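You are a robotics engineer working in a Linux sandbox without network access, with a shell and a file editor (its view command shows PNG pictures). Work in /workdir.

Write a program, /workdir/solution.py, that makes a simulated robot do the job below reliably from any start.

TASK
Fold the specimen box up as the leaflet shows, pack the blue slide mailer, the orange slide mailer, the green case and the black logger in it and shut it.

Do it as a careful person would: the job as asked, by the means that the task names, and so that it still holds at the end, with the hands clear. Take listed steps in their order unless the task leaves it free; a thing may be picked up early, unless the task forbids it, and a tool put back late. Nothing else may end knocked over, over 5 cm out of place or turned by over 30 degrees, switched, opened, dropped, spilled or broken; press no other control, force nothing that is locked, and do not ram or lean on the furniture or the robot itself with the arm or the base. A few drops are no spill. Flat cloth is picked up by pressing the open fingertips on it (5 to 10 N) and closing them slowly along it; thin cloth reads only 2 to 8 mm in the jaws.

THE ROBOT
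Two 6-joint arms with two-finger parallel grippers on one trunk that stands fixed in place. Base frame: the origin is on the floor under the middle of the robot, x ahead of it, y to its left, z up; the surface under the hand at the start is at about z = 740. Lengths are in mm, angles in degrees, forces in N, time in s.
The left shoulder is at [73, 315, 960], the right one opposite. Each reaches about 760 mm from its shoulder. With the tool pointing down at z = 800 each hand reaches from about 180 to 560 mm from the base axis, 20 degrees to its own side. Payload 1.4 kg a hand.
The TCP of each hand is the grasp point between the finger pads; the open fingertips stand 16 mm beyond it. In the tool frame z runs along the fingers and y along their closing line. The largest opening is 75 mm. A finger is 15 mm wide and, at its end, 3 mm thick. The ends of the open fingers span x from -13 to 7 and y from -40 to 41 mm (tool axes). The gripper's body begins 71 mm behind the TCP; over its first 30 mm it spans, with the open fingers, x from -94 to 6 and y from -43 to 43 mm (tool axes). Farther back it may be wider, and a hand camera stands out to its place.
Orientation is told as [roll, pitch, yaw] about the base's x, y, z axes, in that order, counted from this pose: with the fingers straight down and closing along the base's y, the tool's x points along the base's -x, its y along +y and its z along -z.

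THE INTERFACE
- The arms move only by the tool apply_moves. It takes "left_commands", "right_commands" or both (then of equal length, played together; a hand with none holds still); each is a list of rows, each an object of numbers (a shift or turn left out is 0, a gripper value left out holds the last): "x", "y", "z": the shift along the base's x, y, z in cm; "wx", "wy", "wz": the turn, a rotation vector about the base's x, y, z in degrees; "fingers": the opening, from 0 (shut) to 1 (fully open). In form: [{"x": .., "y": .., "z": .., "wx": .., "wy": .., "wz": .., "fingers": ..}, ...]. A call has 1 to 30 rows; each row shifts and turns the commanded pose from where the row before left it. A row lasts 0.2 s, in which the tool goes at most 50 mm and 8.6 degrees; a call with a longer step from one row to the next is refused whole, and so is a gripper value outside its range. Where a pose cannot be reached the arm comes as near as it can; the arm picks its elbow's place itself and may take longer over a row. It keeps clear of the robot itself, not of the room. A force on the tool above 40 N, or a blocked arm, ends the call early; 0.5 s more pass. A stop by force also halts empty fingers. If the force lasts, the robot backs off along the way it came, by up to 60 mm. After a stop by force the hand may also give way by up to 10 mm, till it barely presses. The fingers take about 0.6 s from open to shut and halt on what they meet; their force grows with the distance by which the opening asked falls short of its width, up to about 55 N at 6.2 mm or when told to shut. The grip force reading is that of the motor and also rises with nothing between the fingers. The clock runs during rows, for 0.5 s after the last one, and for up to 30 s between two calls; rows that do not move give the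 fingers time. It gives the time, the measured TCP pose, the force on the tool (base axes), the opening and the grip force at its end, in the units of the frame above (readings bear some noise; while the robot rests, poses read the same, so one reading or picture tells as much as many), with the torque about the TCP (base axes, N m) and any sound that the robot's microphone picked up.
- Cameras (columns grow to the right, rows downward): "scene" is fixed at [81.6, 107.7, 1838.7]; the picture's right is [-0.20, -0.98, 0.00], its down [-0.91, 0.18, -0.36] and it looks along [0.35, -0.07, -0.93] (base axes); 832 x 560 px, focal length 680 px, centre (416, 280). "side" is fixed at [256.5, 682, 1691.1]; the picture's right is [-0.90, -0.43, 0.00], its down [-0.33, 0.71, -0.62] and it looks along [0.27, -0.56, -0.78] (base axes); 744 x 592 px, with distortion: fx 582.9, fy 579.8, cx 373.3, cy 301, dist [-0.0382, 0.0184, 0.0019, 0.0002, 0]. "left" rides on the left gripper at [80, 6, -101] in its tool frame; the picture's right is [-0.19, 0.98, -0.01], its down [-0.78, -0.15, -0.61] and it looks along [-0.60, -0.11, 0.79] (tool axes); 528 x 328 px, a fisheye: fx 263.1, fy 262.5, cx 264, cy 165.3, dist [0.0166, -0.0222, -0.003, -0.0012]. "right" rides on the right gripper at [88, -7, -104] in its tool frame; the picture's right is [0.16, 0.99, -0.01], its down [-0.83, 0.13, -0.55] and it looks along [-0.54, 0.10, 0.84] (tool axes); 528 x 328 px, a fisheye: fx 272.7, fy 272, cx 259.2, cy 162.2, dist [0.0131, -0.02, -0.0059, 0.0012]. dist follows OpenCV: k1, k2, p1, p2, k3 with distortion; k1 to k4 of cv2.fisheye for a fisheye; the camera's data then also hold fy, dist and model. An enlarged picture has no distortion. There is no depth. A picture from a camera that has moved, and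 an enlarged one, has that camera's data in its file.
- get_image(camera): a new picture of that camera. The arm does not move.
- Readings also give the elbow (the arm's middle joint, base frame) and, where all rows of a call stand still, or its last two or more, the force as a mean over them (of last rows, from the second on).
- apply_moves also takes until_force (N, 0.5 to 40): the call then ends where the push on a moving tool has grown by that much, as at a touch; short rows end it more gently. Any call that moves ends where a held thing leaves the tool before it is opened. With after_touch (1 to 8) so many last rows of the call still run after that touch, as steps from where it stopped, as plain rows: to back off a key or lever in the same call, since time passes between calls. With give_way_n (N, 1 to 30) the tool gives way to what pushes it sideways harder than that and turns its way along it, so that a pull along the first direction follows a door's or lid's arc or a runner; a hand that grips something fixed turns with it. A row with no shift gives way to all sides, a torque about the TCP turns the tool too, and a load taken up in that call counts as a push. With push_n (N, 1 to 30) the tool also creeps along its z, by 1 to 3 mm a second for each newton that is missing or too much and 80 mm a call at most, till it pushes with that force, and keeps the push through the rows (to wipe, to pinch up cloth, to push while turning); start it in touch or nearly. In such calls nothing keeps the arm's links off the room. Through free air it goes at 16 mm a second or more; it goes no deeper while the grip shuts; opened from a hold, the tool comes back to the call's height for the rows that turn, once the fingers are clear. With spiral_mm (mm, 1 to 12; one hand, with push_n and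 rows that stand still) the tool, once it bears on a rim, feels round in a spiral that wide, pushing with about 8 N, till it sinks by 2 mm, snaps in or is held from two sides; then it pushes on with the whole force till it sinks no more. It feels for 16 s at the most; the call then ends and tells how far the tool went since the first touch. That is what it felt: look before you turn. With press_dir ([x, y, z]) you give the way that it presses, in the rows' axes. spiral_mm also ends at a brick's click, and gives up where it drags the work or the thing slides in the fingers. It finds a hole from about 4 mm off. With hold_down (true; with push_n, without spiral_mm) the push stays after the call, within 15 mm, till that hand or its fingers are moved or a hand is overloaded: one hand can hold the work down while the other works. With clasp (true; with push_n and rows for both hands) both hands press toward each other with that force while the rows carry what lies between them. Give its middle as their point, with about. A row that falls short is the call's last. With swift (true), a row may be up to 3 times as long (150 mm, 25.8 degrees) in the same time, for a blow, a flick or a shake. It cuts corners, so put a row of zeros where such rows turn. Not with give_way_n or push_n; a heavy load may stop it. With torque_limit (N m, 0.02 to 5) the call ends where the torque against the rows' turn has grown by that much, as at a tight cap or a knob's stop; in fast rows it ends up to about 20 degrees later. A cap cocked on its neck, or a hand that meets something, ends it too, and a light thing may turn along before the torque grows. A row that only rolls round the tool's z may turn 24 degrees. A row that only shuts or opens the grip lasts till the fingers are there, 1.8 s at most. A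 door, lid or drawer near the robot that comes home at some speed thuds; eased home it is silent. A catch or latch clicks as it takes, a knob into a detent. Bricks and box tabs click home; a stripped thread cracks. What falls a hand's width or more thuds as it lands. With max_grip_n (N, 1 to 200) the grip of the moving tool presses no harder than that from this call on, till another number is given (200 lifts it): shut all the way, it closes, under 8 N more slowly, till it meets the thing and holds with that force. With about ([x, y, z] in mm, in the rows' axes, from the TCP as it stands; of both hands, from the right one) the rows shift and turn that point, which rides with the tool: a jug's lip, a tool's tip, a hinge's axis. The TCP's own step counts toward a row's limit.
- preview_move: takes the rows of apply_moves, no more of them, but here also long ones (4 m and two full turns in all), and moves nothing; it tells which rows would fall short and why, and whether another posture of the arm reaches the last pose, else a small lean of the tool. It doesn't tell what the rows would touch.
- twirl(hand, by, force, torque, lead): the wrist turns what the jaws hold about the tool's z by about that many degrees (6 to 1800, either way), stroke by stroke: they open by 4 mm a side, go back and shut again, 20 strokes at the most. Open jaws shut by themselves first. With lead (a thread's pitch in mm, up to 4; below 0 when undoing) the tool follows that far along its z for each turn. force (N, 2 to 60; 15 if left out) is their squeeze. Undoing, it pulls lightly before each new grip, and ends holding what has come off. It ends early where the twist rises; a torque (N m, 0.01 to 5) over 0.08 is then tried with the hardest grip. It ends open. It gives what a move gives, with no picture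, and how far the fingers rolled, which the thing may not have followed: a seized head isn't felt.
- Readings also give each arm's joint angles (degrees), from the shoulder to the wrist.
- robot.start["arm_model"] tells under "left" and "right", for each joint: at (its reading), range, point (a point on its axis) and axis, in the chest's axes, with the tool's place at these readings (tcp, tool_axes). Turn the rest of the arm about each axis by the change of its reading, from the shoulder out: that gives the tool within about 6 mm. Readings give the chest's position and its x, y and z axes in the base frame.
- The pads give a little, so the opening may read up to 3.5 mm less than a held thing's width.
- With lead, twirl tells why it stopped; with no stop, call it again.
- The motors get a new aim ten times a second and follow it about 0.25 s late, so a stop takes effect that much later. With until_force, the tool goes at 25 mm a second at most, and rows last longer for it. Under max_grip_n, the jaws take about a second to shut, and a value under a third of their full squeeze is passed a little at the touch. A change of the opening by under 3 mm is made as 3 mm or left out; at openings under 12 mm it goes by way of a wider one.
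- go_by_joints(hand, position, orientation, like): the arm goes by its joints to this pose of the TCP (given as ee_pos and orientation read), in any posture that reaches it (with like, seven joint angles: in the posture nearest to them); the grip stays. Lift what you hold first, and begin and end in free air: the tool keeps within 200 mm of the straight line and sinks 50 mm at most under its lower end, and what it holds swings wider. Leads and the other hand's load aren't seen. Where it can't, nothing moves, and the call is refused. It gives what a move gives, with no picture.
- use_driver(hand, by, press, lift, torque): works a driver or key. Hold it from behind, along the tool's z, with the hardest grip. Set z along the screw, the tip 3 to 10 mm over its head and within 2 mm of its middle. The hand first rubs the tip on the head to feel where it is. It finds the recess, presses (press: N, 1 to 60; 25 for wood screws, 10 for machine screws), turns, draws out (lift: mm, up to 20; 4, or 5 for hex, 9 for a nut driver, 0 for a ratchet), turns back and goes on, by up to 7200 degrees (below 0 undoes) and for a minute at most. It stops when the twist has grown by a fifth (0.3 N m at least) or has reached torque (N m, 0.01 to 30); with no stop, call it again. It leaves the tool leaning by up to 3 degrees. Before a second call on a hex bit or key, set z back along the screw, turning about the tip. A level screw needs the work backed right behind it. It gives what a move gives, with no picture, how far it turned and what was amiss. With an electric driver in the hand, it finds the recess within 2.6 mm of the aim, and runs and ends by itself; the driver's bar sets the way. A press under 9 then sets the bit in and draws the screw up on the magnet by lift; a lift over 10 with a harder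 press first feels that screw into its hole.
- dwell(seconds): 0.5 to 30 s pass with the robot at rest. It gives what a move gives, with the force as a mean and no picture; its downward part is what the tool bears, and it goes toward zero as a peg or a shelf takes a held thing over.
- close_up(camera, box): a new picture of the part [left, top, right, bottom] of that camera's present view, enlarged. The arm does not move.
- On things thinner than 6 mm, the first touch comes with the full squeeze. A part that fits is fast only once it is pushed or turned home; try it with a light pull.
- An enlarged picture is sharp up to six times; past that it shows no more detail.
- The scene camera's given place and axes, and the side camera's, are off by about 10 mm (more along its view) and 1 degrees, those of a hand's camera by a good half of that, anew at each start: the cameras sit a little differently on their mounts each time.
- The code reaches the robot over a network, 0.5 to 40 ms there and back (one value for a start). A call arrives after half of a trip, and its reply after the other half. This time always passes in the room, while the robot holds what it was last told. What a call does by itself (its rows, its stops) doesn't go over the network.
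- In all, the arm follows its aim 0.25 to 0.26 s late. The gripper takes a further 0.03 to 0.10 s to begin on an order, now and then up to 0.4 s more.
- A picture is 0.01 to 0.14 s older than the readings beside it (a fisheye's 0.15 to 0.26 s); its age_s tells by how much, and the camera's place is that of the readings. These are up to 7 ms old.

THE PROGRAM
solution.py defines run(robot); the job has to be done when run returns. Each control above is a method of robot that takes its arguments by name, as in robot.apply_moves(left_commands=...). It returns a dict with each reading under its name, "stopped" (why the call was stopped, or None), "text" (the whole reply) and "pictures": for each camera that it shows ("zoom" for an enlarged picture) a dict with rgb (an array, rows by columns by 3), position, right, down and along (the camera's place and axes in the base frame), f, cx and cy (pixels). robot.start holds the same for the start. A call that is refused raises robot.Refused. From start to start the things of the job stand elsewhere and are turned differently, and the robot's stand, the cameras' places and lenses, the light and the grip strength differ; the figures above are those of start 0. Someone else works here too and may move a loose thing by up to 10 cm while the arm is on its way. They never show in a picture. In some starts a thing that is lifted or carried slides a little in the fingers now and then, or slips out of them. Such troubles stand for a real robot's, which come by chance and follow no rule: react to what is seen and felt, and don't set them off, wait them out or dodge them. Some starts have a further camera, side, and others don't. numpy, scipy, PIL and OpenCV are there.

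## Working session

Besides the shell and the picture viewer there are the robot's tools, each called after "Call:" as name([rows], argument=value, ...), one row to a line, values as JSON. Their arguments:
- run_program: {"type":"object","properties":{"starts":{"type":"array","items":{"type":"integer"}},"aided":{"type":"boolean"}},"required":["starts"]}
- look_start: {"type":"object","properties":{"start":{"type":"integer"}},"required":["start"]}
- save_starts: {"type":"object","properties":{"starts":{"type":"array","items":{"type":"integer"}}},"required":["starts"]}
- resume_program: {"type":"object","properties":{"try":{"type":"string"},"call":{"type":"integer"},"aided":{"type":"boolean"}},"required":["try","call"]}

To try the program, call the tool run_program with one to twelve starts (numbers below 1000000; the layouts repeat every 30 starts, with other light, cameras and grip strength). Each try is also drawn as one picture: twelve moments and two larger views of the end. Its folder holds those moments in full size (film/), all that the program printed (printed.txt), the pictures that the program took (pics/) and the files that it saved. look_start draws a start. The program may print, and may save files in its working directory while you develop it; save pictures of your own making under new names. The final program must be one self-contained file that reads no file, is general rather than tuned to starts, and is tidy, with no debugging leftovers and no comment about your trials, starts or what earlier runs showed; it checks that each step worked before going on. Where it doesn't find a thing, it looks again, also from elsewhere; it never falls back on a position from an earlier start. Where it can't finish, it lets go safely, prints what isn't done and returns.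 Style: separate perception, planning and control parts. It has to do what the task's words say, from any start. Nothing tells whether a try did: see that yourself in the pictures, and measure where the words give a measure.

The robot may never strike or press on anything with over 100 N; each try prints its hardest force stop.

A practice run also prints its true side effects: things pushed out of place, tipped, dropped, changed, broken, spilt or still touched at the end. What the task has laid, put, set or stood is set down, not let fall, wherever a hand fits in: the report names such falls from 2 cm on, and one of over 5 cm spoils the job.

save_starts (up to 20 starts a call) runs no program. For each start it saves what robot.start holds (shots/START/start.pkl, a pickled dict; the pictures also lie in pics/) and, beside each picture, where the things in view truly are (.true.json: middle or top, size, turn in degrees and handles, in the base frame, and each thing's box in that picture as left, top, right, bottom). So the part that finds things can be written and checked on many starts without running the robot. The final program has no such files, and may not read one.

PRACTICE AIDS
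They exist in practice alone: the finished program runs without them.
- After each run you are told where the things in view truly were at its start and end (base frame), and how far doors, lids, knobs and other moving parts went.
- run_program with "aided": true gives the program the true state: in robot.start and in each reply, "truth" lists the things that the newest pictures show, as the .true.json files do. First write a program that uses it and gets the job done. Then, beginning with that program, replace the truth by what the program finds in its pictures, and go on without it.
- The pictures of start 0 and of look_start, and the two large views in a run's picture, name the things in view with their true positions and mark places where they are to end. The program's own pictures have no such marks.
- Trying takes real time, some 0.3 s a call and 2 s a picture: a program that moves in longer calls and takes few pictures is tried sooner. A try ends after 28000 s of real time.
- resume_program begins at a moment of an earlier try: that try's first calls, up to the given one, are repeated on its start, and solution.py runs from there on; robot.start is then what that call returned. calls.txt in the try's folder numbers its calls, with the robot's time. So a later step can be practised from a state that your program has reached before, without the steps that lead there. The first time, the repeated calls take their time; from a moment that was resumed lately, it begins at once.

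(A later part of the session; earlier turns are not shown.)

```bash
cd /workdir; cat src/g_folding.py src/i_job.py
```

```text
# ======================================================================================
# The job: folding
# ======================================================================================

WALL_MOMENT = 480                               # N mm, of a side wall that is folded till its ears lie on the blank
LID_SAG = 12                                    # by how much the lid's weight lowers the back wall
KEPT = {'side': 86.5, 'ear': 80, 'back': 27, 'wing': 86, 'lid': 36, 'flap': 36}     # the least angles that creases must keep
SPRUNG = {'front': 52, 'ridge': 40, 'inner': 65}                # a rolled front wall whose tabs do not hold
LOCKED = {'near side': 89, 'far side': 89, 'near front ear': 90, 'far front ear': 90, 'front': 90, 'ridge': 83, 'inner': 96}


class Folder:
    """Folds the box. `lid` and `front` name the hands on those sides of it."""

    def __init__(self, hands):
        self.hands, self.arms, self.room, self.eyes = hands, hands.arms, hands.room, hands.eyes
        self.tries = Counter()                  # how often each crease has been worked
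        self.home = working_pose(self.room)
        self.start = lifting_pose(self.room, self.home)
        self.lid, self.front = HANDS[::int(self.home.R[1, 1])]

    def angle(self, name):
        return self.room.box.angles[name]

    def is_folded(self, *names):
        """Whether these creases keep angle enough. Each further try at one lowers the demand a little."""
        return all(self.angle(name) >= KEPT[name.split()[-1]] - 1.5 * (self.tries[name] - 1) for name in names)

    def pressing(self, hand, point, lean=25):
        """Fingertips on the card at a flat point, the hand leaning to its own end of the box."""
        end = V if hand == self.lid else -V
        return self.room.box.aim(point + CARD * W, leaning(-W, end, lean), end)

    def is_placed(self):
        shift, turn = self.room.box.way_to(self.start)
        return abs(shift[0]) < 6 and abs(shift[1]) < 14 and abs(turn) < 3

    def drag(self):
        """Both hands press on the blank and slide it toward the working pose."""
        hands, box = self.hands, self.room.box
        ways = (on_the_way(box, *stroke, 8) for stroke in drag_strokes(self.room, box, self.start))
        for states in ways:
            spots = drag_spots(self.room, self.arms.models(), states)
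            if spots:
                break
        else:
            raise Trouble('the hands cannot reach the blank')
        points = {hand: [state.point(spot) for state in states] for hand, spot in spots.items()}
        for hand, path in points.items():
            hands.travel(hand, touching(hand, path[0] + 45 * W), 0)
        self.arms.move({hand: [touching(hand, path[0] + 6 * W), touching(hand, path[0], -8 * W)]
                        + [touching(hand, b, 3.5 * unit(b - a) - 8 * W) for a, b in zip(path, path[1:])]
                        for hand, path in points.items()}, speed=60, rest=2)
        self.arms.settle(*HANDS, most=3, tolerance=3)
        self.arms.relax(*HANDS)
        self.arms.move({hand: [self.arms.where(hand)] for hand in HANDS})
        hands.lift_off(*HANDS)
        self.room.box = states[-1]
        hands.park(*HANDS)

    def fetch(self):
        """Brings a box with its side walls up back to the working pose, if it has left it."""
        shift, turn = self.room.box.way_to(self.home)
        if abs(shift[0]) > 16 or abs(shift[1]) > 30 or abs(turn) > 8:
            self.hold_near_wall(0)
            self.centre()
            self.hands.park(self.lid)
            self.eyes.see()

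    def fold_sides(self):
        """Does what is still missing of the two side walls."""
        if self.angle('near side') < 25:
            if not self.is_placed():
                return self.drag()
            self.raise_blank()
            self.lower_blank()
            self.crease_near_wall()
        elif not self.is_folded('near side'):
            self.hold_near_wall(0)
            self.crease_near_wall()
        if not self.is_folded('far side'):
            self.hold_near_wall(0)
            self.crease_far_wall()
        return self.hands.park(*HANDS)

    def hold_near_wall(self, v):
        if self.lid not in self.hands.grips:
            opening = 45 if self.angle('near side') > 75 else FULL_OPENING
            self.hands.pinch(self.lid, wall_grip('near side', 1, 22, v), self.room.box.folded({'near side': 87}), opening)

    def raise_blank(self):
        """Holds the far side wall down and tips the rest up by its near edge, till the near wall can be pinched."""
        hands, box, hand = self.hands, self.room.box.folded({'far side': 0}), self.lid
        hands.press(self.front, self.pressing(self.front, vec(124, -3, 0), 44), 20)

        def opening_at(angle):
            return np.interp(angle, (25, 55), (FULL_OPENING, 30))

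        def pad_at(angle, overlap=0.0, push=0.0, lift=0.0, gap=0.0):
            edge = box.tipped('far side', angle).point(NEAR_EDGE)
            lean = np.interp(angle, (5, 55), (24, 37))
            R = tool_axes(box.way(leaning(leaning(-W, -U, 6), V, lean)), box.way(V))
            at = TIP + vec(6, -np.sign(R[:, 1] @ box.way(U)) * opening_at(angle) / 2, 0)
            return Aim.of(edge + overlap * R[:, 2] - gap * box.way(U), R, at, box.way(vec(push, 0, lift)))

        def along_the_card(angle):
            across = np.interp(angle, (0, 10), (0.2, 1.0))
            return pad_at(angle, 0, 7 * cos(angle) + across * sin(angle), across * cos(angle) - 7 * sin(angle))

        meeting = [pad_at(0, -5, gap=9), pad_at(0, 1, 0, -2.5, gap=9), pad_at(0, 1, 2, -2.5), pad_at(0, 1, 7, -2)]
        hands.travel(hand, pad_at(0, -50, gap=9), FULL_OPENING)
        if self.room.inside_edge(box.point(NEAR_EDGE)) > 0:
            # On the table only the finger's very end meets the card: a first, low lift leaves the edge standing off it.
            self.arms.move({hand: meeting}, speed=40)
            self.eyes.note('met')
            for part in np.split(steps(0, 30, 2), 3):
                self.arms.move({hand: [along_the_card(a) for a in part]}, speed=40)
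                self.eyes.note('low lift')
            self.arms.wait(15)
            self.arms.move({hand: [along_the_card(a) for a in steps(30, 8, 3)] + [pad_at(8), pad_at(8, gap=9)]}, speed=60)
            self.eyes.note('let down')
        self.arms.move({hand: meeting}, speed=40)
        angles = np.r_[steps(0, 20, 2), steps(20, 59, 3)]
        path = [pad_at(a, np.interp(a, (25, 55), (1, 25)), np.interp(a, (10, 20, 30), (6, 4.5, 3.5)),
                       np.interp(a, (0, 10, 25, 45), (0, 1.3, 0.8, -1.2))) for a in angles]
        for part in (slice(0, 14), slice(14, 99)):
            self.arms.move({hand: path[part]}, {hand: opening_at(angles[part])})
            self.eyes.note('lift')
        shut = path[-1].shifted(-15 * box.way(U))
        self.arms.move({hand: [path[-1].blend(shut, k) for k in steps(0, 1, 0.25)]}, {hand: 30 * steps(1, 0, 0.25)}, rest=3)
        if self.arms.width(hand) < 0.8:
            raise Trouble('the blank slipped off the finger')
        self.arms.wait(15)
        self.room.box, hands.grips[hand] = propped(box, self.arms.where(hand))
        self.eyes.note('pinched')

    def lower_blank(self):
        hands, box = self.hands, self.room.box
        tipped, bent = box.angles['far side'], box.angles['near side']
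        rest = springs_back_to(tipped, 15)
        hands.carry([box.tipped('far side', a).folded({'near side': bent + tipped - a}) for a in steps(tipped, rest, 4)])
        hands.lift_off(self.front)
        hands.park(self.front)
        flat = box.tipped('far side', 0).folded({'far side': rest})
        hands.carry([flat.rolled(-a).folded({'near side': bent + tipped - a}) for a in steps(rest, 0, 4)])

    def overfold(self, hand, name):
        """Holds a side wall folded so far that it springs back to upright, and keeps the base from lifting meanwhile."""
        self.hands.fold({name: 149})
        box, aim = self.room.box, self.arms.aim(hand)
        crease = box.point(PANELS[name].hinge)
        lever = 183 if name == 'near side' else min(183, self.room.inside_edge(crease))
        support = crease - lever * box.way(PANELS[name].out)
        moment = WALL_MOMENT * (1.3 if self.tries[name] else 1)
        self.tries[name] += 1
        self.arms.move({hand: [aim.pushing(-moment / lever * W, (support - aim.p) @ aim.R)]})
        self.eyes.note('over')
        self.arms.wait(30)
        self.hands.fold({name: 89})
        self.centre()
        self.eyes.note(name)

    def crease_near_wall(self):
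        self.centre(22)
        self.overfold(self.lid, 'near side')

    def centre(self, turn=0.0, x=None):
        """Slides the held box to the working pose, or to another distance; `turn` brings the lid toward the robot."""
        self.hands.slide(self.home.moved(0 if x is None else (x - self.home.t[0]) * U, turn * SIDE[self.lid] * W))

    def crease_far_wall(self):
        """While the wall lies low, the fingers only get at its rim; that raises it enough for a firm pinch."""
        def pinch(depth):
            self.eyes.see(*branch('near side'), 'far side')
            hands.pinch(self.front, wall_grip('far side', -1, 24, depth=depth), self.room.box.folded({'far side': 88}), standoff=40)
            self.eyes.note('far pinched')

        hands = self.hands
        self.centre(x=WORK_X - 12)
        if self.angle('far side') < 38:
            pinch(20)
            self.arms.wait(8)
            hands.release(self.front, FULL_OPENING, 30)
            self.room.box = self.room.box.folded({'far side': springs_back_to(86, 8)})
        pinch(30)
        hands.park(self.lid)
        self.centre(x=WORK_X)
        self.overfold(self.front, 'far side')
        hands.release(self.front, standoff=42)

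    def fold_ears(self, *names):
        hands = self.hands
        worker, holder, v = (self.front, self.lid, 200) if 'front' in names[0] else (self.lid, self.front, -165)
        self.fetch()
        hands.press(holder, self.pressing(holder, v * V, 25), 10)
        for name in [name for name in names if not self.is_folded(name)]:
            self.eyes.see()
            wall, before = PANELS[name].parent, self.room.box
            hands.pinch(worker, ear_grip(name, 8), before.folded({name: max(15, self.angle(name)), wall: 89}), opening=65, standoff=35)
            hands.crease(name, 158, 30 if self.tries[name] else 14)
            self.tries[name] += 1
            hands.fold({wall: 95})
            hands.release(worker, 20, 35)
            self.room.box = self.room.box.folded({wall: before.angles[wall]})
            self.eyes.note('ear done')
        hands.lift_off(holder)
        hands.park(worker, holder)

    def fold_front(self):
        if self.angle('front') < 30:
            self.raise_front()
        self.fetch()
        clicks = self.arms.clicks
        self.roll_front()
        self.lock_front(clicks)

    def front_is_locked(self):
        return 'front' in self.eyes.locked

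    def raise_front(self):
        """Lifts the front end by the near wall, so that the inner wall can be pinched, and stands the front up."""
        hands = self.hands
        self.hold_near_wall(35)
        self.centre()
        flat = self.room.box
        hands.carry([flat.tipped('back', a) for a in steps(0, 20, 4)])
        self.eyes.note('pitched')
        hands.pinch(self.front, Grip('inner', vec(15, -165, 0), V, -U), self.room.box.folded({'front': 28}))
        self.eyes.note('inner pinched')
        hands.carry([flat.tipped('back', a).folded({'front': 48 - a}) for a in steps(20, 0, 4)])
        hands.fold({'front': 90})
        self.eyes.note('front up')
        hands.crease('front', 90, 8)
        hands.release(self.front, 40, 45)
        hands.park(self.lid, self.front)
        self.eyes.see('front')

    def roll_front(self):
        """One finger rolls the inner wall over the ears while the other backs the front wall; then they squeeze."""
        hands, hand = self.hands, self.front
        hands.press(self.lid, self.pressing(self.lid, 55 * V, 42), 20)
        box = self.room.box

        def straddle(front, rolled, gap=0.0, extra=0.0, box=box):
            ridge = min(0.82 * rolled, 97)
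            state = box.folded({'front': front, 'ridge': ridge, 'inner': rolled - ridge})
            inward = state.way(W, 'inner')
            point = state.point(vec(0, np.interp(rolled, (0, 90), (-172, -180)), -CARD), 'inner') - gap * inward
            R = tool_axes(box.way(leaning(-W, -V, np.interp(rolled, (70, 140), (25, 2)))), box.way(-U))
            across = R[:, 1] @ box.way(V)
            backing = np.interp(rolled, (90, 115), (-89, -83))
            opening = 56 if rolled < 90 else (box.local(point)[1] - backing) / abs(across)
            at = TIP + np.sign(across) * (opening / 2 + np.interp(rolled, (60, 90), (3, 0))) * V
            push = np.interp(rolled, (0, 15, 90), (0 if gap else 1, 4, 6)) * inward
            if rolled > 75:
                push = box.way(vec(0, np.interp(rolled, (95, 115), (1.5, 3)), -np.interp(rolled, (95, 125), (6, 8)) - extra))
            return Aim.of(point, R, at, push), opening

        def play(moves):
            self.arms.move({hand: [aim for aim, _ in moves]}, {hand: [opening for _, opening in moves]}, speed=50)

        rest = box.angles['front']
        if box.angles['ridge'] + box.angles['inner'] < 50:
            behind = straddle(rest, 0, 18)[0]
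            outside = behind.shifted(-35 * box.way(V))
            hands.travel(hand, outside.shifted(40 * W), 56)
            self.arms.move({hand: [outside, behind]})
            play([straddle(a, 0) for a in steps(rest, 90, 6)] + [straddle(90, a) for a in steps(0, 112, 7)])
        else:
            moves = [straddle(90, 112, box=box.folded({'front': 0}).tipped('front', 90 - a)) for a in steps(rest - 12, 90, 6)]
            hands.travel(hand, moves[0][0].pushing(0 * W).backed(45), moves[0][1])
            self.arms.move({hand: [moves[0][0].pushing(0 * W)]}, speed=50)
            play(moves[1:])
        extra = 0.0
        for rolled in (124, 134, 144, 154):
            play([straddle(90, rolled, extra=extra)])
            extra += self.arms.insist(hand, -W, 10 - extra)
            self.eyes.note(f'rolling {extra}', box.point(-60 * V), 110)
        self.room.box = box = box.folded({'front': 90, 'ridge': 90, 'inner': 90})
        grip = Grip('front', vec(0, -81.55 - 12, 3.4), V, -U)
        start, opening = self.arms.aim(hand), self.arms.arm[hand].opening
        self.arms.move({hand: [start.blend(grip.on(box), k) for k in steps(0, 1, 0.15)]},
                       {hand: 10 + (opening - 10) * steps(1, 0, 0.15)})
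        hands.grips[hand] = grip

    def lock_front(self, clicks):
        """Squeezes the double wall flat and leans the hand, so that its inner pad drives the tabs into the slots."""
        hands, arms, hand, box = self.hands, self.arms, self.front, self.room.box
        grip = hands.grips[hand]._replace(point=vec(0, -81.55 - 15, 3.4))
< truncated lines 290-293 >
...15)
            self.eyes.note('squeezed', box.point(-60 * V), 110)
            arms.grip(hand, 14, rest=3)
            arms.move({hand: [grip.on(box)]})
            arms.grip(hand, 0, rest=7, max_grip_n=22 + 5 * attempt)
            arms.move({hand: [grip._replace(along=leaning(V, W, lean)).on(box, -5 * W) for lean in (8, 15, 22)]}, turning=20, rest=3)
            self.eyes.note('leaned', box.point(-60 * V), 110)
            arms.move({hand: [grip.on(box)]})
            if arms.clicks > clicks:
                self.eyes.locked.update(LOCKED)
                break
        arms.grip(hand, 45, max_grip_n=200)
        hands.release(hand, 45, 60)
        self.room.box = box.folded(LOCKED if self.front_is_locked() else SPRUNG)
        hands.lift_off(self.lid)
        hands.park(self.lid, hand)

    def raise_back(self):
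        """Stands the tray on its back wall, which the table holds flat, and sets it down again with the lid raised."""
        hands, hand = self.hands, self.lid
        hands.pinch(hand, Grip('front', FRONT_GRIP.point + 20 * U, leaning(V, -U, 15), -U), opening=45, standoff=45)
        self.centre()
        flat, grip = self.room.box, hands.grips[hand]

        def standing(angle, force):
            box = flat.moved(U * angle / 4).tipped('back', angle)
            aim = grip.on(box)
            return aim.pushing(-force * W, (box.point(125 * V, 'back') - aim.p) @ aim.R)

        rest = springs_back_to(90, 20)
        self.arms.move({hand: [standing(a, 0.12 * a) for a in steps(0, 88, 6)]})
        self.room.box = flat.tipped('back', 88)
        self.eyes.note('standing', flat.point(100 * V), 200)
        self.arms.wait(20)
        self.tries['back'] += 1
        self.arms.move({hand: [standing(a, np.interp(a, (rest, 88), (0, 10))) for a in steps(88, 0, 6)]})
        self.room.box = flat.folded({'back': rest - LID_SAG})
        hands.release(hand, 45, 55)
        hands.park(hand)

    def hold_front_wall(self):
        if self.front not in self.hands.grips:
            self.hands.park(self.lid)
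            self.hands.pinch(self.front, FRONT_GRIP, opening=42, standoff=40)

    def crease_wing(self, name):
        """The holding hand turns the tray so that the other can follow the wing all the way."""
        hands = self.hands
        self.hold_front_wall()
        self.centre(*{'near wing': (8, WORK_X + 55), 'far wing': (24, WORK_X)}[name])
        self.eyes.see()
        hands.pinch(self.lid, wing_grip(name), self.room.box.folded({name: 50}), standoff=42)
        back, most = self.angle('back'), 161 if self.tries[name] else 156
        hands.fold({'back': 42, name: most})
        self.eyes.note('wing', self.room.box.point(150 * V + 80 * W))
        self.arms.wait(30)
        hands.fold({'back': back, name: springs_back_to(most, 30)})
        self.tries[name] += 1
        hands.release(self.lid, 30, 50)
        hands.park(self.lid)

    def set_tray(self, forward=0.0):
        """Leaves the tray square to the robot, with all of it on the table."""
        self.hold_front_wall()
        place = self.home.moved(-forward * self.home.way(V))
        self.hands.slide(place.moved(max(0, 98 - self.room.inside_edge(place.t)) * U))
        self.hands.release(self.front, 35, 40)
        self.hands.park(self.front)

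    def tray_is_set(self):
        shift, turn = self.room.box.way_to(self.home)
        return not self.hands.grips and self.room.inside_edge(self.room.box.t) > 80 and abs(shift[1]) < 30 and abs(turn) < 8

    def crease_flap(self):
        """With the flap between the fingers, gives the lid's crease and the flap's their first bend."""
        hands = self.hands
        self.hold_front_wall()
        self.centre(-15, WORK_X + 20)
        self.eyes.see()
        hands.pinch(self.lid, FLAP_GRIP, opening=60, standoff=40)
        for lid in (20, 45, 60, 75, 90):
            hands.fold(buckled(lid))
            self.arms.settle(self.lid, most=20, tolerance=5)
        self.eyes.note(f'lid {self.arms.arm[self.lid].extra.round()}', self.room.box.point(150 * V + 80 * W))
        self.arms.wait(10)
        for lid in (75, 60):
            hands.fold(buckled(lid))
            self.arms.settle(self.lid, most=20, tolerance=5)
        self.arms.relax(self.lid)
        lid = springs_back_to(90, 10)
        hands.fold({'back': 45, 'lid': lid})
        hands.fold({'back': 23, 'lid': lid - 10, 'flap': 20})
        hands.fold({'flap': 94})
        self.eyes.note('flap', self.room.box.point(150 * V + 80 * W))
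        hands.fold({'back': 29, 'lid': lid - 2, 'flap': springs_back_to(94)})
        self.tries.update(('lid', 'flap'))
        hands.release(self.lid, 30, 60)
        hands.park(self.lid)
        self.set_tray()

    def lower_lid(self):
        """One hand stops the tray; the other pushes the back wall up with one finger and the lid over with the other."""
        hands, arms, hand = self.hands, self.arms, self.lid
        hands.park(*HANDS)
        self.eyes.see('back', 'lid', 'flap')
        box = self.room.box
        steady = box.aim(vec(0, -85, 42), leaning(-W, -V, 50), -U)
        hands.approach(self.front, steady.backed(40), 0)
        arms.move({self.front: [steady]}, speed=50)
        back, lid = box.angles['back'], box.angles['lid']
        start, opening = behind_lid(box, 12, 0)
        hands.travel(hand, start.backed(70), opening)
        arms.move({hand: [start.backed(10)]}, speed=70)
        stages = np.array([(back, lid, 12, 0), (89, lid, 12, 4), (89, lid + 4, 62, 4), (89, 66, 62, 2)])
        for a, b in zip(stages, stages[1:]):
            states = a + (b - a) * steps(0, 1, 0.2)[:, None]
            moves = [behind_lid(box.folded({'back': back, 'lid': lid}), *rest) for back, lid, *rest in states]
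            arms.move({hand: [aim for aim, _ in moves], self.front: [steady.pushing(-V * aim.force) for aim, _ in moves]},
                      {hand: [opening for _, opening in moves]}, speed=40)
            arms.squeeze(self.front, box.way(V), 0.4, 8)
            self.room.box = box.folded({'back': b[0], 'lid': b[1]})
            self.eyes.note(f'lowering {arms.arm[hand].extra.round(1)}', box.point(80 * W))
        arms.relax(*HANDS)
        arms.move({hand: [behind_lid(box.folded({'back': 87, 'lid': 68}), 62, 0.5, 3.5)[0]], self.front: [steady]})
        arms.move({self.front: [steady.shifted(box.way(vec(0, -50, 10)))]})

    def tuck_flap(self):
        """A finger pushes the flap's edge in and dips behind the front wall, where it guides the flap like a shoehorn."""
        hands, arms, hand = self.hands, self.arms, self.front
        self.eyes.see('back', 'lid', 'flap')
        box = self.room.box
        edge = box.local(box.point(328 * V, 'flap'))
        R = tool_axes(box.way(leaning(-W, -V, 14)), box.way(-U))
        inner_tip = TIP + np.sign(R[:, 1] @ box.way(V)) * 12 * V

        def guide(v, height, push=0.0):
            return Aim.of(box.point(vec(0, v, height)), R, inner_tip, push * box.way(V))

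        def both(aim, lid):
            behind, opening = behind_lid(box.folded({'back': 87, 'lid': lid}), 62, aim.force @ box.way(V) + 0.5, 3.5)
            arms.move({hand: [aim], self.lid: [behind]}, {self.lid: [opening]}, speed=30)

        low = edge[2] - 18
        hands.travel(hand, guide(edge[1] - 35, low), 24)
        both(guide(edge[1] - 2, low), 68)
        both(guide(-82, (low + 60) / 2 - 5, 2.5), 68)
        arms.squeeze(hand, box.way(V), 0.2, 9, 3)
        self.eyes.note(f'pushing {arms.arm[hand].extra.round(1)}', box.point(60 * W))
        both(guide(-67, 60, 3), 69)
        slid = arms.squeeze(hand, box.way(V), 0.25, 9)
        self.eyes.note(f'flap in {arms.arm[hand].extra.round(1)}', box.point(60 * W))
        both(guide(-67, 40, 3), 76)
        self.eyes.note('dipped', box.point(60 * W))
        arms.relax(*HANDS)
        self.room.box = box = box.moved(slid * box.way(V)).folded({'back': 86, 'lid': 77, 'flap': 100})
        both(guide(-71, 40), 76)
        arms.move({self.lid: [arms.aim(self.lid).backed(60).shifted(30 * W)]})
        self.eyes.note('alone', box.point(60 * W))
        self.press_lid()
        arms.move({hand: [guide(-70, 40, 2).shifted(-30 * R[:, 2]), guide(-90, 100)]}, speed=30)
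        self.eyes.note('free', box.point(60 * W))
        hands.park(hand)
        arms.wait(20)
        hands.lift_off(self.lid, height=70)
        hands.park(self.lid)
        arms.wait(10)

    def press_lid(self):
        def on_lid(angle, force=0.0):
            point = box.folded({'lid': angle}).point(vec(0, 237, -CARD), 'lid')
            return Aim.of(point, tool_axes(box.way(leaning(-W, V, 50)), box.way(V)), TIP + 6 * U, -force * W)

        arms, box = self.arms, self.room.box
        self.hands.travel(self.lid, on_lid(77).shifted(40 * W), 0)
        arms.move({self.lid: [on_lid(77), on_lid(88, 4)]}, speed=30)
        extra = arms.insist(self.lid, -W, 16, 4)
        self.room.box = box.folded({'back': 88, 'lid': 93, 'flap': 88})
        self.eyes.note(f'pressed {extra:.0f}', box.point(60 * W))

    def shut(self):
        if not self.tray_is_set():
            self.set_tray()
        self.lower_lid()
        self.tuck_flap()
        sprung = [self.room.box.folded({'back': back, 'lid': 55, 'flap': 55}) for back in (50, 82)]
        self.eyes.see('back', 'lid', 'flap', or_else=sprung)

    def is_shut(self):
        """The lid stays down by itself only if it and its wings are between the walls, and the flap bears on the front wall from inside."""
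        return self.angle('back') + self.angle('lid') > 174 and self.angle('flap') > 70
# ======================================================================================
# The job: its steps in their order
# ======================================================================================

Step = namedtuple('Step', 'what act is_done creases tries', defaults=((), 4))


class Job:
    def __init__(self, robot):
        self.arms, self.room = Arms(robot), Room()
        self.eyes = Eyes(self.arms, self.room)
        self.hands = Hands(self.eyes)
        self.packer, self.folder = Packer(self.hands), None

    def get_ready(self):
        """Finds the things, and learns from the flat blank how far the arms and the cameras are misread."""
        hands, eyes = self.hands, self.eyes
        self.arms.resync()
        hands.park(*sorted(HANDS, key=lambda hand: -SIDE[hand] * self.arms.aim(hand).p[1]), wide=True)
        for _ in range(4):
            if eyes.find_blank():
                eyes.survey()
                if self.calibrate():
                    break
        else:
            raise Trouble('the cameras do not find the flat box')
        eyes.survey()
        self.folder = Folder(hands)
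        for name in ITEM_SIZES:
            if name not in self.room.blocks:
                self.packer.find(name)

    def calibrate(self):
        """Tells whether it has worked: each hand saw the blank from several sides, and the blank lay still."""
        hands, eyes, sightings = self.hands, self.eyes, []
        for hand in HANDS:
            before = len(sightings)
            for aim in list(outlooks(self.arms.arm[hand].model, self.room)):
                with suppress(Trouble):
                    hands.travel(hand, aim, FULL_OPENING)
                    self.arms.wait(0.5)
                    sighting = eyes.sight_blank(hand, *((10.5, 25) if len(sightings) < before + 3 else (3, 10)))
                    if sighting:
                        sightings = eyes.calibrate(sightings + [sighting])
            hands.park(hand, wide=True)
            if len(sightings) < before + 3:
                return False
        box = self.room.box
        eyes.see()
        shift, turn = box.way_to(self.room.box)
        return np.linalg.norm(shift) < 3 and abs(turn) < 1

    def place_blank(self):
        self.eyes.find_items(ITEM_SIZES, self.eyes.look('scene'))
        if self.packer.in_the_way(swept := swept_space(self.room, self.folder.start)):
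            self.packer.clear_the_way(swept)
            self.hands.park(*HANDS)
        else:
            self.folder.drag()

    def blank_is_placed(self):
        return self.folder.is_placed() and not self.packer.in_the_way(swept_space(self.room, self.folder.start))

    def pack(self, name):
        """If the lid is in the way to an item, the tray is slid forward."""
        try:
            self.packer.pack(name)
        except OutOfReach:
            self.folder.set_tray(110 if self.folder.tray_is_set() else 0)

    def steps(self):
        def folding(what, act, *names, also=(), tries=4):
            return Step(what, act, partial(folder.is_folded, *names), (*names, *also), tries)

        folder = self.folder
        ears = {end: (f'near {end} ear', f'far {end} ear') for end in ('front', 'back')}
        yield Step('bring the blank into reach', self.place_blank, self.blank_is_placed, tries=14)
        yield folding('fold up the side walls', folder.fold_sides, 'near side', 'far side', also=ears['front'] + ears['back'], tries=9)
        for end, names in ears.items():
            yield folding(f'fold in the {end} ears', partial(folder.fold_ears, *names), *names)
        yield Step('roll and lock the front wall', folder.fold_front, folder.front_is_locked, branch('front'))
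        yield folding('raise the back wall and the lid', folder.raise_back, 'back')
        for name in ('near wing', 'far wing'):
            yield folding(f'fold in the {name}', partial(folder.crease_wing, name), name)
        yield Step('set the tray ready for packing', folder.set_tray, folder.tray_is_set)
        for name in BERTHS:
            yield Step(f'pack the {name}', partial(self.pack, name), partial(self.packer.is_packed, name), tries=10)
        yield folding('fold in the flap', folder.crease_flap, 'lid', 'flap', also=['back'])
        yield Step('shut the lid', folder.shut, folder.is_shut)

    def achieve(self, step):
        """Works at a step till the pictures show that it is done."""
        for _ in range(step.tries):
            if step.is_done():
                return
            before = self.room.box
            try:
                step.act()
                self.eyes.see(*step.creases)
            except Trouble as trouble:
                print(f'Trying to {step.what}: {trouble}.')
                self.eyes.note('trouble')
                self.hands.let_go()
                self.eyes.see(*step.creases, or_else=[before.folded({name: LOCKED[name] for name in self.eyes.locked})])
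        if not step.is_done():
            raise Trouble('several tries did not work')


def run(robot):
    job, left = Job(robot), []
    try:
        job.get_ready()
        left = list(job.steps())
        while left:
            job.achieve(left[0])
            del left[0]
        print('The box is folded, packed and shut.')
    except Trouble as trouble:
        job.hands.let_go()
        print(f'Stopped: {trouble}. Not done: ' + ('; '.join(step.what for step in left) or 'the whole job') + '.')
```

```bash
cd /workdir; cat src/a_geometry.py src/d1_grips.py; sed -n 286,296p src/g_folding.py
```

```text
"""Folds the specimen box, packs the four items into it and shuts it.

Parts: geometry (arm and box models), perception, planning, control and the job itself.
Lengths are in mm, angles in degrees, forces in N.
"""
import copy
import re
from collections import Counter, namedtuple
from contextlib import suppress
from functools import partial

import cv2
import numpy as np
from scipy.ndimage import map_coordinates
from scipy.optimize import least_squares

# ======================================================================================
# Geometry: vectors, arm model
# ======================================================================================

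HANDS = ('left', 'right')
SIDE = {'left': 1, 'right': -1}
U, V, W = np.eye(3)
TIP = np.array([0, 0, 17.0])                    # end of the shut fingers, tool frame
WRIST = np.array([-44.0, 0, -166.3])            # wrist centre, tool frame
UPPER_ARM, FOREARM, WRIST_LINK, ELBOW_CRANK = 264.0, 252.2, 74.0, 13.76
JOINT_LOW = np.array([-148, -88, 2, -88, 2, -118.0])
JOINT_HIGH = np.array([173, 118, 175, 88, 178, 118.0])
JOINT_STIFFNESS = np.array([80, 80, 80, 10, 10, 10.0])      # N m / rad
FULL_OPENING = 75.0


class Trouble(Exception):
    """A step of the job did not work."""


def vec(*values):
    return np.array(values, float)


def unit(v):
    return np.asarray(v, float) / np.linalg.norm(v)


def cross(a, b):
    return np.array([a[1] * b[2] - a[2] * b[1], a[2] * b[0] - a[0] * b[2], a[0] * b[1] - a[1] * b[0]])


def sin(degrees):
    return np.sin(np.radians(degrees))


def cos(degrees):
    return np.cos(np.radians(degrees))


def heading(v):
    return np.degrees(np.arctan2(v[1], v[0]))


def wrap(degrees):
    return (degrees + 180) % 360 - 180


def rot(turn):
    """Rotation matrix of a rotation vector."""
    return cv2.Rodrigues(np.radians(np.asarray(turn, float)))[0]


def turn_of(R):
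    """Rotation vector of a rotation matrix."""
    return np.degrees(cv2.Rodrigues(np.ascontiguousarray(R))[0].ravel())


def grid(*ranges):
    """All combinations of values, each given by its largest size and its step."""
    axes = [np.arange(-int(most / step), int(most / step) + 1) * step for most, step in ranges]
    return np.stack(np.meshgrid(*axes, indexing='ij'), -1).reshape(-1, len(axes)).astype(float)


def steps(start, end, step):
    """Values after `start` up to `end`, about `step` apart."""
    return np.linspace(start, end, max(1, int(np.ceil(abs(end - start) / step))) + 1)[1:]


class Block(namedtuple('Block', 'middle half R')):
    """A thing that is near enough to a cuboid."""

    def skin(self):
        return self.middle + (grid((1, 0.5), (1, 1), (1, 1)) * self.half) @ self.R.T

    def distances(self, points):
        beyond = np.abs((points - self.middle) @ self.R) - self.half
        return np.linalg.norm(np.maximum(beyond, 0), axis=-1) + np.minimum(beyond.max(-1), 0)

    def gap(self, other):
        return min(self.distances(other.skin()).min(), other.distances(self.skin()).min())

    def way_to(self, other):
        """The shift and the least level turn that lay this block on another."""
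        return other.middle - self.middle, wrap(2 * (heading(other.R[:, 0]) - heading(self.R[:, 0]))) / 2


def tool_axes(along, camera):
    """Tool orientation with the fingers along a direction and the camera toward another."""
    z = unit(along)
    x = unit(camera - z * (camera @ z))
    return np.stack([x, cross(z, x), z], 1)


def read_pose(reply, hand):
    roll, pitch, yaw = reply[hand + '_orientation']
    R = rot(yaw * W) @ rot(pitch * V) @ rot(roll * U) @ np.diag([-1.0, 1, -1])
    return np.array(reply[hand + '_ee_pos'], float), R


def shoulder(hand):
    return vec(60, 300 * SIDE[hand], 960)


def inverse(hand, p, R):
    """Joint angles of a TCP pose, and how far the arm is from being stretched out."""
    s = SIDE[hand]
    d = p + R @ WRIST - shoulder(hand)
    azimuth = heading(d)
    out, across = vec(cos(azimuth), sin(azimuth), 0), vec(-sin(azimuth), cos(azimuth), 0)
    z = R[:, 2]
    pitch = (np.degrees(np.arctan2(z @ out, z[2])) + 30) % 360 - 30
    a, b = np.hypot(d[0], d[1]) - 20 - WRIST_LINK * sin(pitch), d[2] - WRIST_LINK * cos(pitch)
    span = np.hypot(a, b)
    bend = np.degrees(np.arccos(np.clip((span ** 2 - UPPER_ARM ** 2 - FOREARM ** 2) / (2 * UPPER_ARM * FOREARM), -1, 1)))
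    q2 = np.degrees(np.arctan2(a, b) - np.arctan2(FOREARM * sin(bend), UPPER_ARM + FOREARM * cos(bend)))
    q3 = bend + ELBOW_CRANK
    q5 = 90 + s * np.degrees(np.arcsin(np.clip(z @ across, -1, 1)))
    t = R.T @ (sin(pitch) * W - cos(pitch) * out)
    q = vec(-s * azimuth, q2, q3, pitch - q2 - q3, q5, -s * np.degrees(np.arctan2(t[1], -t[0])))
    return q, UPPER_ARM + FOREARM - span


Chain = namedtuple('Chain', 'p R points axes')


def forward(hand, q):
    """TCP pose, and a point and the axis of every joint."""
    s = SIDE[hand]
    out = vec(cos(q[0]), -s * sin(q[0]), 0)
    across = cross(W, out)

    def toward(pitch):
        return sin(pitch) * out + cos(pitch) * W

    pitch = q[1] + q[2] + q[3]
    root = shoulder(hand) + 20 * out
    elbow = root + UPPER_ARM * toward(q[1])
    cuff = elbow + FOREARM * toward(q[1] + q[2] - ELBOW_CRANK)
    wrist = cuff + WRIST_LINK * toward(pitch)
    z = sin(q[4]) * toward(pitch) - s * cos(q[4]) * across
    swing = toward(pitch - 90)
    x = -cos(q[5]) * swing + s * sin(q[5]) * cross(z, swing)
    R = np.stack([x, cross(z, x), z], 1)
    points = np.array([shoulder(hand), root, elbow, cuff, wrist, wrist])
    axes = np.array([-s * W, across, across, across, s * swing, -s * z])
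    return Chain(wrist - R @ WRIST, R, points, axes)


class Aim(namedtuple('Aim', 'p R force torque')):
    """Where a tool truly is to be, and the force and torque (about the TCP) that it is to exert."""

    @staticmethod
    def of(point, R, at=TIP, force=(0, 0, 0)):
        """The tool's point `at` lies at `point` and exerts `force`."""
        force = np.asarray(force, float)
        return Aim(point - R @ at, R, force, cross(R @ at, force))

    def point(self, at=TIP):
        return self.p + self.R @ at

    def shifted(self, shift):
        return self._replace(p=self.p + shift)

    def backed(self, distance):
        return self.pushing((0, 0, 0)).shifted(-distance * self.R[:, 2])

    def pushing(self, force, at=TIP):
        return Aim.of(self.point(at), self.R, at, force)

    def blend(self, other, k):
        R = rot(k * turn_of(other.R @ self.R.T)) @ self.R
        return Aim(self.p + k * (other.p - self.p), R, self.force + k * (other.force - self.force),
                   self.torque + k * (other.torque - self.torque))


def load_deflection(chain, aim):
    """How far the soft joints must be commanded past their place to exert the aim's load."""
    moments = np.cross(chain.p - chain.points, aim.force) + aim.torque
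    return np.degrees((moments * chain.axes).sum(1) / 1000 / JOINT_STIFFNESS)


def compliance(chain):
    """How far the fingertips give for each newton, as a matrix."""
    levers = np.cross(chain.axes, chain.p + chain.R @ TIP - chain.points)
    return levers.T @ (levers / JOINT_STIFFNESS[:, None]) / 1000


class Kinematics:
    """Where an arm truly is for the joint angles that it reads.

    Its errors: joint zeros, shift and tilt of its foot, shift and turn of its camera, and sag.
    """

    DOUBTS = np.repeat([0.6, 2.3, 9, 3, 0.7, 4.5, 0.5, 0.03], [3, 3, 1, 2, 2, 3, 3, 1])

    def __init__(self, hand, errors=np.zeros(18)):
        self.hand, self.zeros, self.sag = hand, errors[:6], 0.05 + errors[17]
        self.tilt = rot([*errors[9:11], 0])
        self.shift = errors[6:9] + shoulder(hand) - self.tilt @ shoulder(hand)
        self.camera_shift, self.camera_turn = errors[11:14], rot(errors[14:17])

    def droop(self, q):
        chain = forward(self.hand, q)
        return self.sag * load_deflection(chain, Aim.of(chain.p, chain.R, vec(-30, 0, -100), -8 * W))

    def forward(self, q):
        p, R, points, axes = forward(self.hand, q + self.zeros + self.droop(q + self.zeros))
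        return Chain(self.tilt @ p + self.shift, self.tilt @ R, points @ self.tilt.T + self.shift, axes @ self.tilt.T)

    def inverse(self, aim):
        """The joint readings at an aim, and how much room they leave (below 0: out of reach)."""
        q, slack = inverse(self.hand, (aim.p - self.shift) @ self.tilt, self.tilt.T @ aim.R)
        q = q - self.zeros - self.droop(q)
        return q, min((q - JOINT_LOW).min(), (JOINT_HIGH - q).min(), slack / 2)

    def aim(self, q):
        return Aim.of(*self.forward(q)[:2], at=np.zeros(3))

    def camera(self, read, view):
        """The true axes and place of the hand's camera, from the read pose of the tool and the view as it was told."""
        p, R = self.forward(inverse(self.hand, *read)[0])[:2]
        return R @ self.camera_turn @ read[1].T @ view.R, p + R @ ((view.t - read[0]) @ read[1] + self.camera_shift)


# ======================================================================================
# Geometry: box model
#
# Box frame: origin in the middle of the base, v toward the lid, w up, and u across, away from
# the robot in the working pose. The box is symmetric, so this frame may be a mirrored one.
# ======================================================================================

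CARD = 1.5                                      # half the card's thickness
Panel = namedtuple('Panel', 'parent hinge out outline')
SLOTS = [np.array([(31.8, -77.2), (31.8, -72.5), (69, -72.5), (69, -77.2)]) * (s, 1) for s in (1, -1)]


def build_panels():
    def symmetric(*half):
        return np.array(list(half) + [(-u, v) for u, v in half[::-1]], float)

    panels = {
        'base': Panel(None, 0 * U, U, symmetric((91.5, -81.5), (91.5, 81.5))),
        'front': Panel('base', -81.55 * V, -V, symmetric((92.8, -132.6), (92.8, -87.5), (91.5, -81.5))),
        'ridge': Panel('front', -132.6 * V, -V, symmetric((88.1, -139.4), (88.4, -132.6))),
        'inner': Panel('ridge', -139.4 * V, -V, symmetric(
            (32.7, -188.6), (35, -191.6), (65.7, -191.6), (68, -188.6), (85.5, -188.6), (88.1, -139.4))),
        'back': Panel('base', 81.55 * V, V, symmetric((91.5, 81.5), (91.4, 132.5))),
        'lid': Panel('back', 132.5 * V, V, symmetric((87.1, 132.5), (87.1, 139), (87.1, 279.2), (87.1, 285.5))),
        'flap': Panel('lid', 285.5 * V, V, symmetric((81, 285.5), (70.2, 328))),
    }
    side = np.array([(91.5, -78.1), (142.3, -78.1), (142.3, 78.1), (91.5, 78.1)])
    ear = np.array([(94.9, 78.1), (140.2, 78.1), (140.2, 117.5), (130.1, 137.2), (94.9, 137.2)])
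    wing = np.array([(87.1, 139), (96.2, 141.6), (103.2, 146.3), (112, 155.4), (121.3, 169.7), (129.4, 186.2),
                     (129.4, 262), (87.1, 279.2)])
    for name, s in (('far', 1), ('near', -1)):
        panels[name + ' side'] = Panel('base', 91.5 * s * U, s * U, side * (s, 1))
        panels[name + ' front ear'] = Panel(name + ' side', vec(91.5 * s, -78.1, 0), -V, ear * (s, -1))
        panels[name + ' back ear'] = Panel(name + ' side', vec(91.5 * s, 78.1, 0), V, ear * (s, 1))
        panels[name + ' wing'] = Panel('lid', 87.1 * s * U, s * U, wing * (s, 1))
    return panels


PANELS = build_panels()


class Box:
    """The pose of the box's base and the fold angle of every other panel."""

    def __init__(self, R, t, angles=None):
        self.R, self.t = R, t
        self.angles = dict.fromkeys(PANELS, 0.0) if angles is None else angles
        self._frames, self._blocks = {'base': (R, t)}, []

    def frame(self, name):
        """Map from the flat blank to the room for the points of a panel."""
        if name not in self._frames:
            panel = PANELS[name]
            R, t = self.frame(panel.parent)
            fold = rot(self.angles[name] * cross(panel.out, W))
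            self._frames[name] = R @ fold, t + R @ (panel.hinge - fold @ panel.hinge)
        return self._frames[name]

    def frames(self):
        return tuple(map(np.array, zip(*map(self.frame, PANELS))))

    def point(self, flat, name='base'):
        R, t = self.frame(name)
        return np.asarray(flat, float) @ R.T + t

    def way(self, flat, name='base'):
        return np.asarray(flat, float) @ self.frame(name)[0].T

    def corners(self, name):
        return self.point(np.pad(PANELS[name].outline, ((0, 0), (0, 1))), name)

    def all_corners(self):
        return np.vstack([self.corners(name) for name in PANELS])

    def block(self, name):
        low, high = PANELS[name].outline.min(0), PANELS[name].outline.max(0)
        return Block(self.point([*(low + high) / 2, 0], name), vec(*(high - low) / 2, CARD), self.frame(name)[0])

    def distances(self, points):
        if not self._blocks:
            self._blocks = [self.block(name) for name in PANELS]
        return np.min([block.distances(points) for block in self._blocks], axis=0)

    def local(self, point):
        return (point - self.t) @ self.R

    def folded(self, angles):
        return Box(self.R, self.t, {**self.angles, **angles})

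    def moved(self, shift=0.0, turn=(0, 0, 0), about=None):
        """Turned about a point of the room (its own middle if none is given), then shifted."""
        about, R = self.t if about is None else about, rot(turn)
        return Box(R @ self.R, about + R @ (self.t - about) + shift, self.angles)

    def tipped(self, name, angle):
        """Turned about the crease of a panel that stays where it is, till that crease has this angle."""
        R, t = self.frame(name)
        flat = Box(np.eye(3), np.zeros(3), {**self.angles, name: angle})
        R1, t1 = flat.frame(name)
        return Box(R @ R1.T, t - R @ R1.T @ t1, flat.angles)

    def rolled(self, angle):
        """Stood on the foot of one side wall, the far side (below 0: the near side) raised by an angle."""
        return self.moved(turn=angle * cross(self.way(U), W), about=self.point(vec(-93 * np.sign(angle), 0, -CARD)))

    def laid_on(self, table):
        """With its base flat on a table of this height."""
        R = rot((heading(self.R[:, 1]) - 90) * W) * vec(np.sign(np.linalg.det(self.R)), 1, 1)
        return Box(R, vec(*self.t[:2], table + CARD), self.angles)

    def way_to(self, other):
        """The shift and the turn on the table that lead to another pose."""
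        return (other.t - self.t) * vec(1, 1, 0), wrap(heading(other.R[:, 1]) - heading(self.R[:, 1]))

    def aim(self, point, along, camera, name='base', force=(0, 0, 0), at=TIP):
        """An aim told in the flat coordinates of a panel."""
        R = tool_axes(self.way(along, name), self.way(camera, name))
        return Aim.of(self.point(point, name), R, at, self.way(force, name))
# ======================================================================================
# Planning: grips on the card
# ======================================================================================


class Grip(namedtuple('Grip', 'panel point along camera')):
    """A pinch on a panel: place of the fingertips, their direction and the camera's side, in flat coordinates."""

    def on(self, box, force=(0, 0, 0)):
        return box.aim(self.point, self.along, self.camera, self.panel).pushing(force)


def leaning(direction, toward, angle):
    """The direction of fingers whose hand leans over toward one side."""
    return cos(angle) * direction - sin(angle) * toward


def wall_grip(name, end, lean, v=0.0, depth=29.0):
    """On a side wall, by the hand at that end of the box (1: the lid's, -1: the front)."""
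    out = PANELS[name].out
    return Grip(name, (142.3 - depth) * out + v * V, leaning(-out, end * V, lean), end * V)


def ear_grip(name, lean=0.0):
    """On an ear's top edge. The wrist's range decides on which side the camera is."""
    panel = PANELS[name]
    top = PANELS[panel.parent].out
    near = top @ U < 0
    point = 126 * top + (78.1 + (38 if near else 44)) * panel.out
    return Grip(name, point, leaning(-top, panel.out, lean), -panel.out if near else panel.out)


def wing_grip(name):
    """On a wing's front end."""
    out = PANELS[name].out
    return Grip(name, 113 * out + 243 * V, leaning(-out, V, 68), V - out)


NEAR_EDGE = vec(-142.3, 5, -CARD)                               # where a finger lifts the flat blank
FRONT_GRIP = Grip('front', vec(0, -105, 3.4), V, -U)            # on the finished, double front wall
FLAP_GRIP = Grip('flap', vec(-10, 305, 0), leaning(-V, -U, 45), -U)


def propped(flat, tool):
    """The state of a blank that stands on its far crease with its near wall in the fingers, and that grip."""
    tip, along = flat.local(tool.point()) - 91.5 * U, tool.R[:, 2] @ flat.R
    a, d = tip[::2], unit(along[::2])
    to_crease = -(a @ d) - np.sqrt(max((a @ d) ** 2 - a @ a + 183 ** 2, 0))
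    to_crease = np.clip(to_crease, 10, 45)
    tipped = heading((a + to_crease * d) * (-1, 1))
    box = flat.tipped('far side', tipped).folded({'near side': heading(d * (1, -1)) - tipped})
    return box, wall_grip('near side', 1, np.degrees(np.arcsin(-along[1])), tip[1], 50.8 - to_crease)


def buckled(lid):
    """The angles at which the lid's far end stands just behind the foot of the back wall, so that a push down bends the lid's crease."""
    return {'back': 84 - heading(vec(51 + 173 * cos(lid), 173 * sin(lid))), 'lid': lid, 'flap': 3}


def behind_lid(box, reach, push, down=None):
    """Aim and opening of a hand that pushes the back wall with one fingertip and has the other on the lid."""
    wall, lid = box.point(vec(0, 120, -3), 'back'), box.point(vec(0, 132.5 + reach, -3), 'lid')
    chord = (lid - wall) @ box.R
    lean, opening = min(heading(chord[1:] * (-1, 1)), 72), min(np.linalg.norm(chord) - 3, FULL_OPENING)
    R = tool_axes(box.way(leaning(leaning(-W, V, lean), -U, 12)), box.way(-U))
    lower_tip = TIP - np.sign(R[2, 1]) * (opening / 2 + CARD) * V
    return Aim.of(wall, R, lower_tip, box.way(vec(0, -push, -(reach / 30 if down is None else down)))), opening


def touching(hand, point, force=(0, 0, 0)):
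    """Shut fingertips on a point, the hand leaning toward its shoulder as far as the reach needs."""
    inward = (shoulder(hand) - point) * vec(1, 1, 0)
    lean = np.interp(np.linalg.norm(inward), (380, 610, 690), (8, 38, 56))
    roll = np.interp(lean, (34, 54), (0, 68))
    along = leaning(-W, unit(inward), lean)
    R = rot(SIDE[hand] * roll * along) @ tool_axes(along, inward)
    return Aim.of(point, R, TIP + 6 * U, force)


def springs_back_to(angle, held=0.0):
    """The angle that a crease keeps after it was held at another for so many seconds."""
    return np.interp(held, (0, 4, 12, 30), (0.54, 0.59, 0.61, 0.64)) * max(angle - 11, 0)
    def lock_front(self, clicks):
        """Squeezes the double wall flat and leans the hand, so that its inner pad drives the tabs into the slots."""
        hands, arms, hand, box = self.hands, self.arms, self.front, self.room.box
        grip = hands.grips[hand]._replace(point=vec(0, -81.55 - 15, 3.4))
        for attempt in range(4):
            arms.grip(hand, 0, rest=5, max_grip_n=200)
            if arms.width(hand) > 9.5:
                arms.wait(15)
            self.eyes.note('squeezed', box.point(-60 * V), 110)
            arms.grip(hand, 14, rest=3)
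            arms.move({hand: [grip.on(box)]})
```

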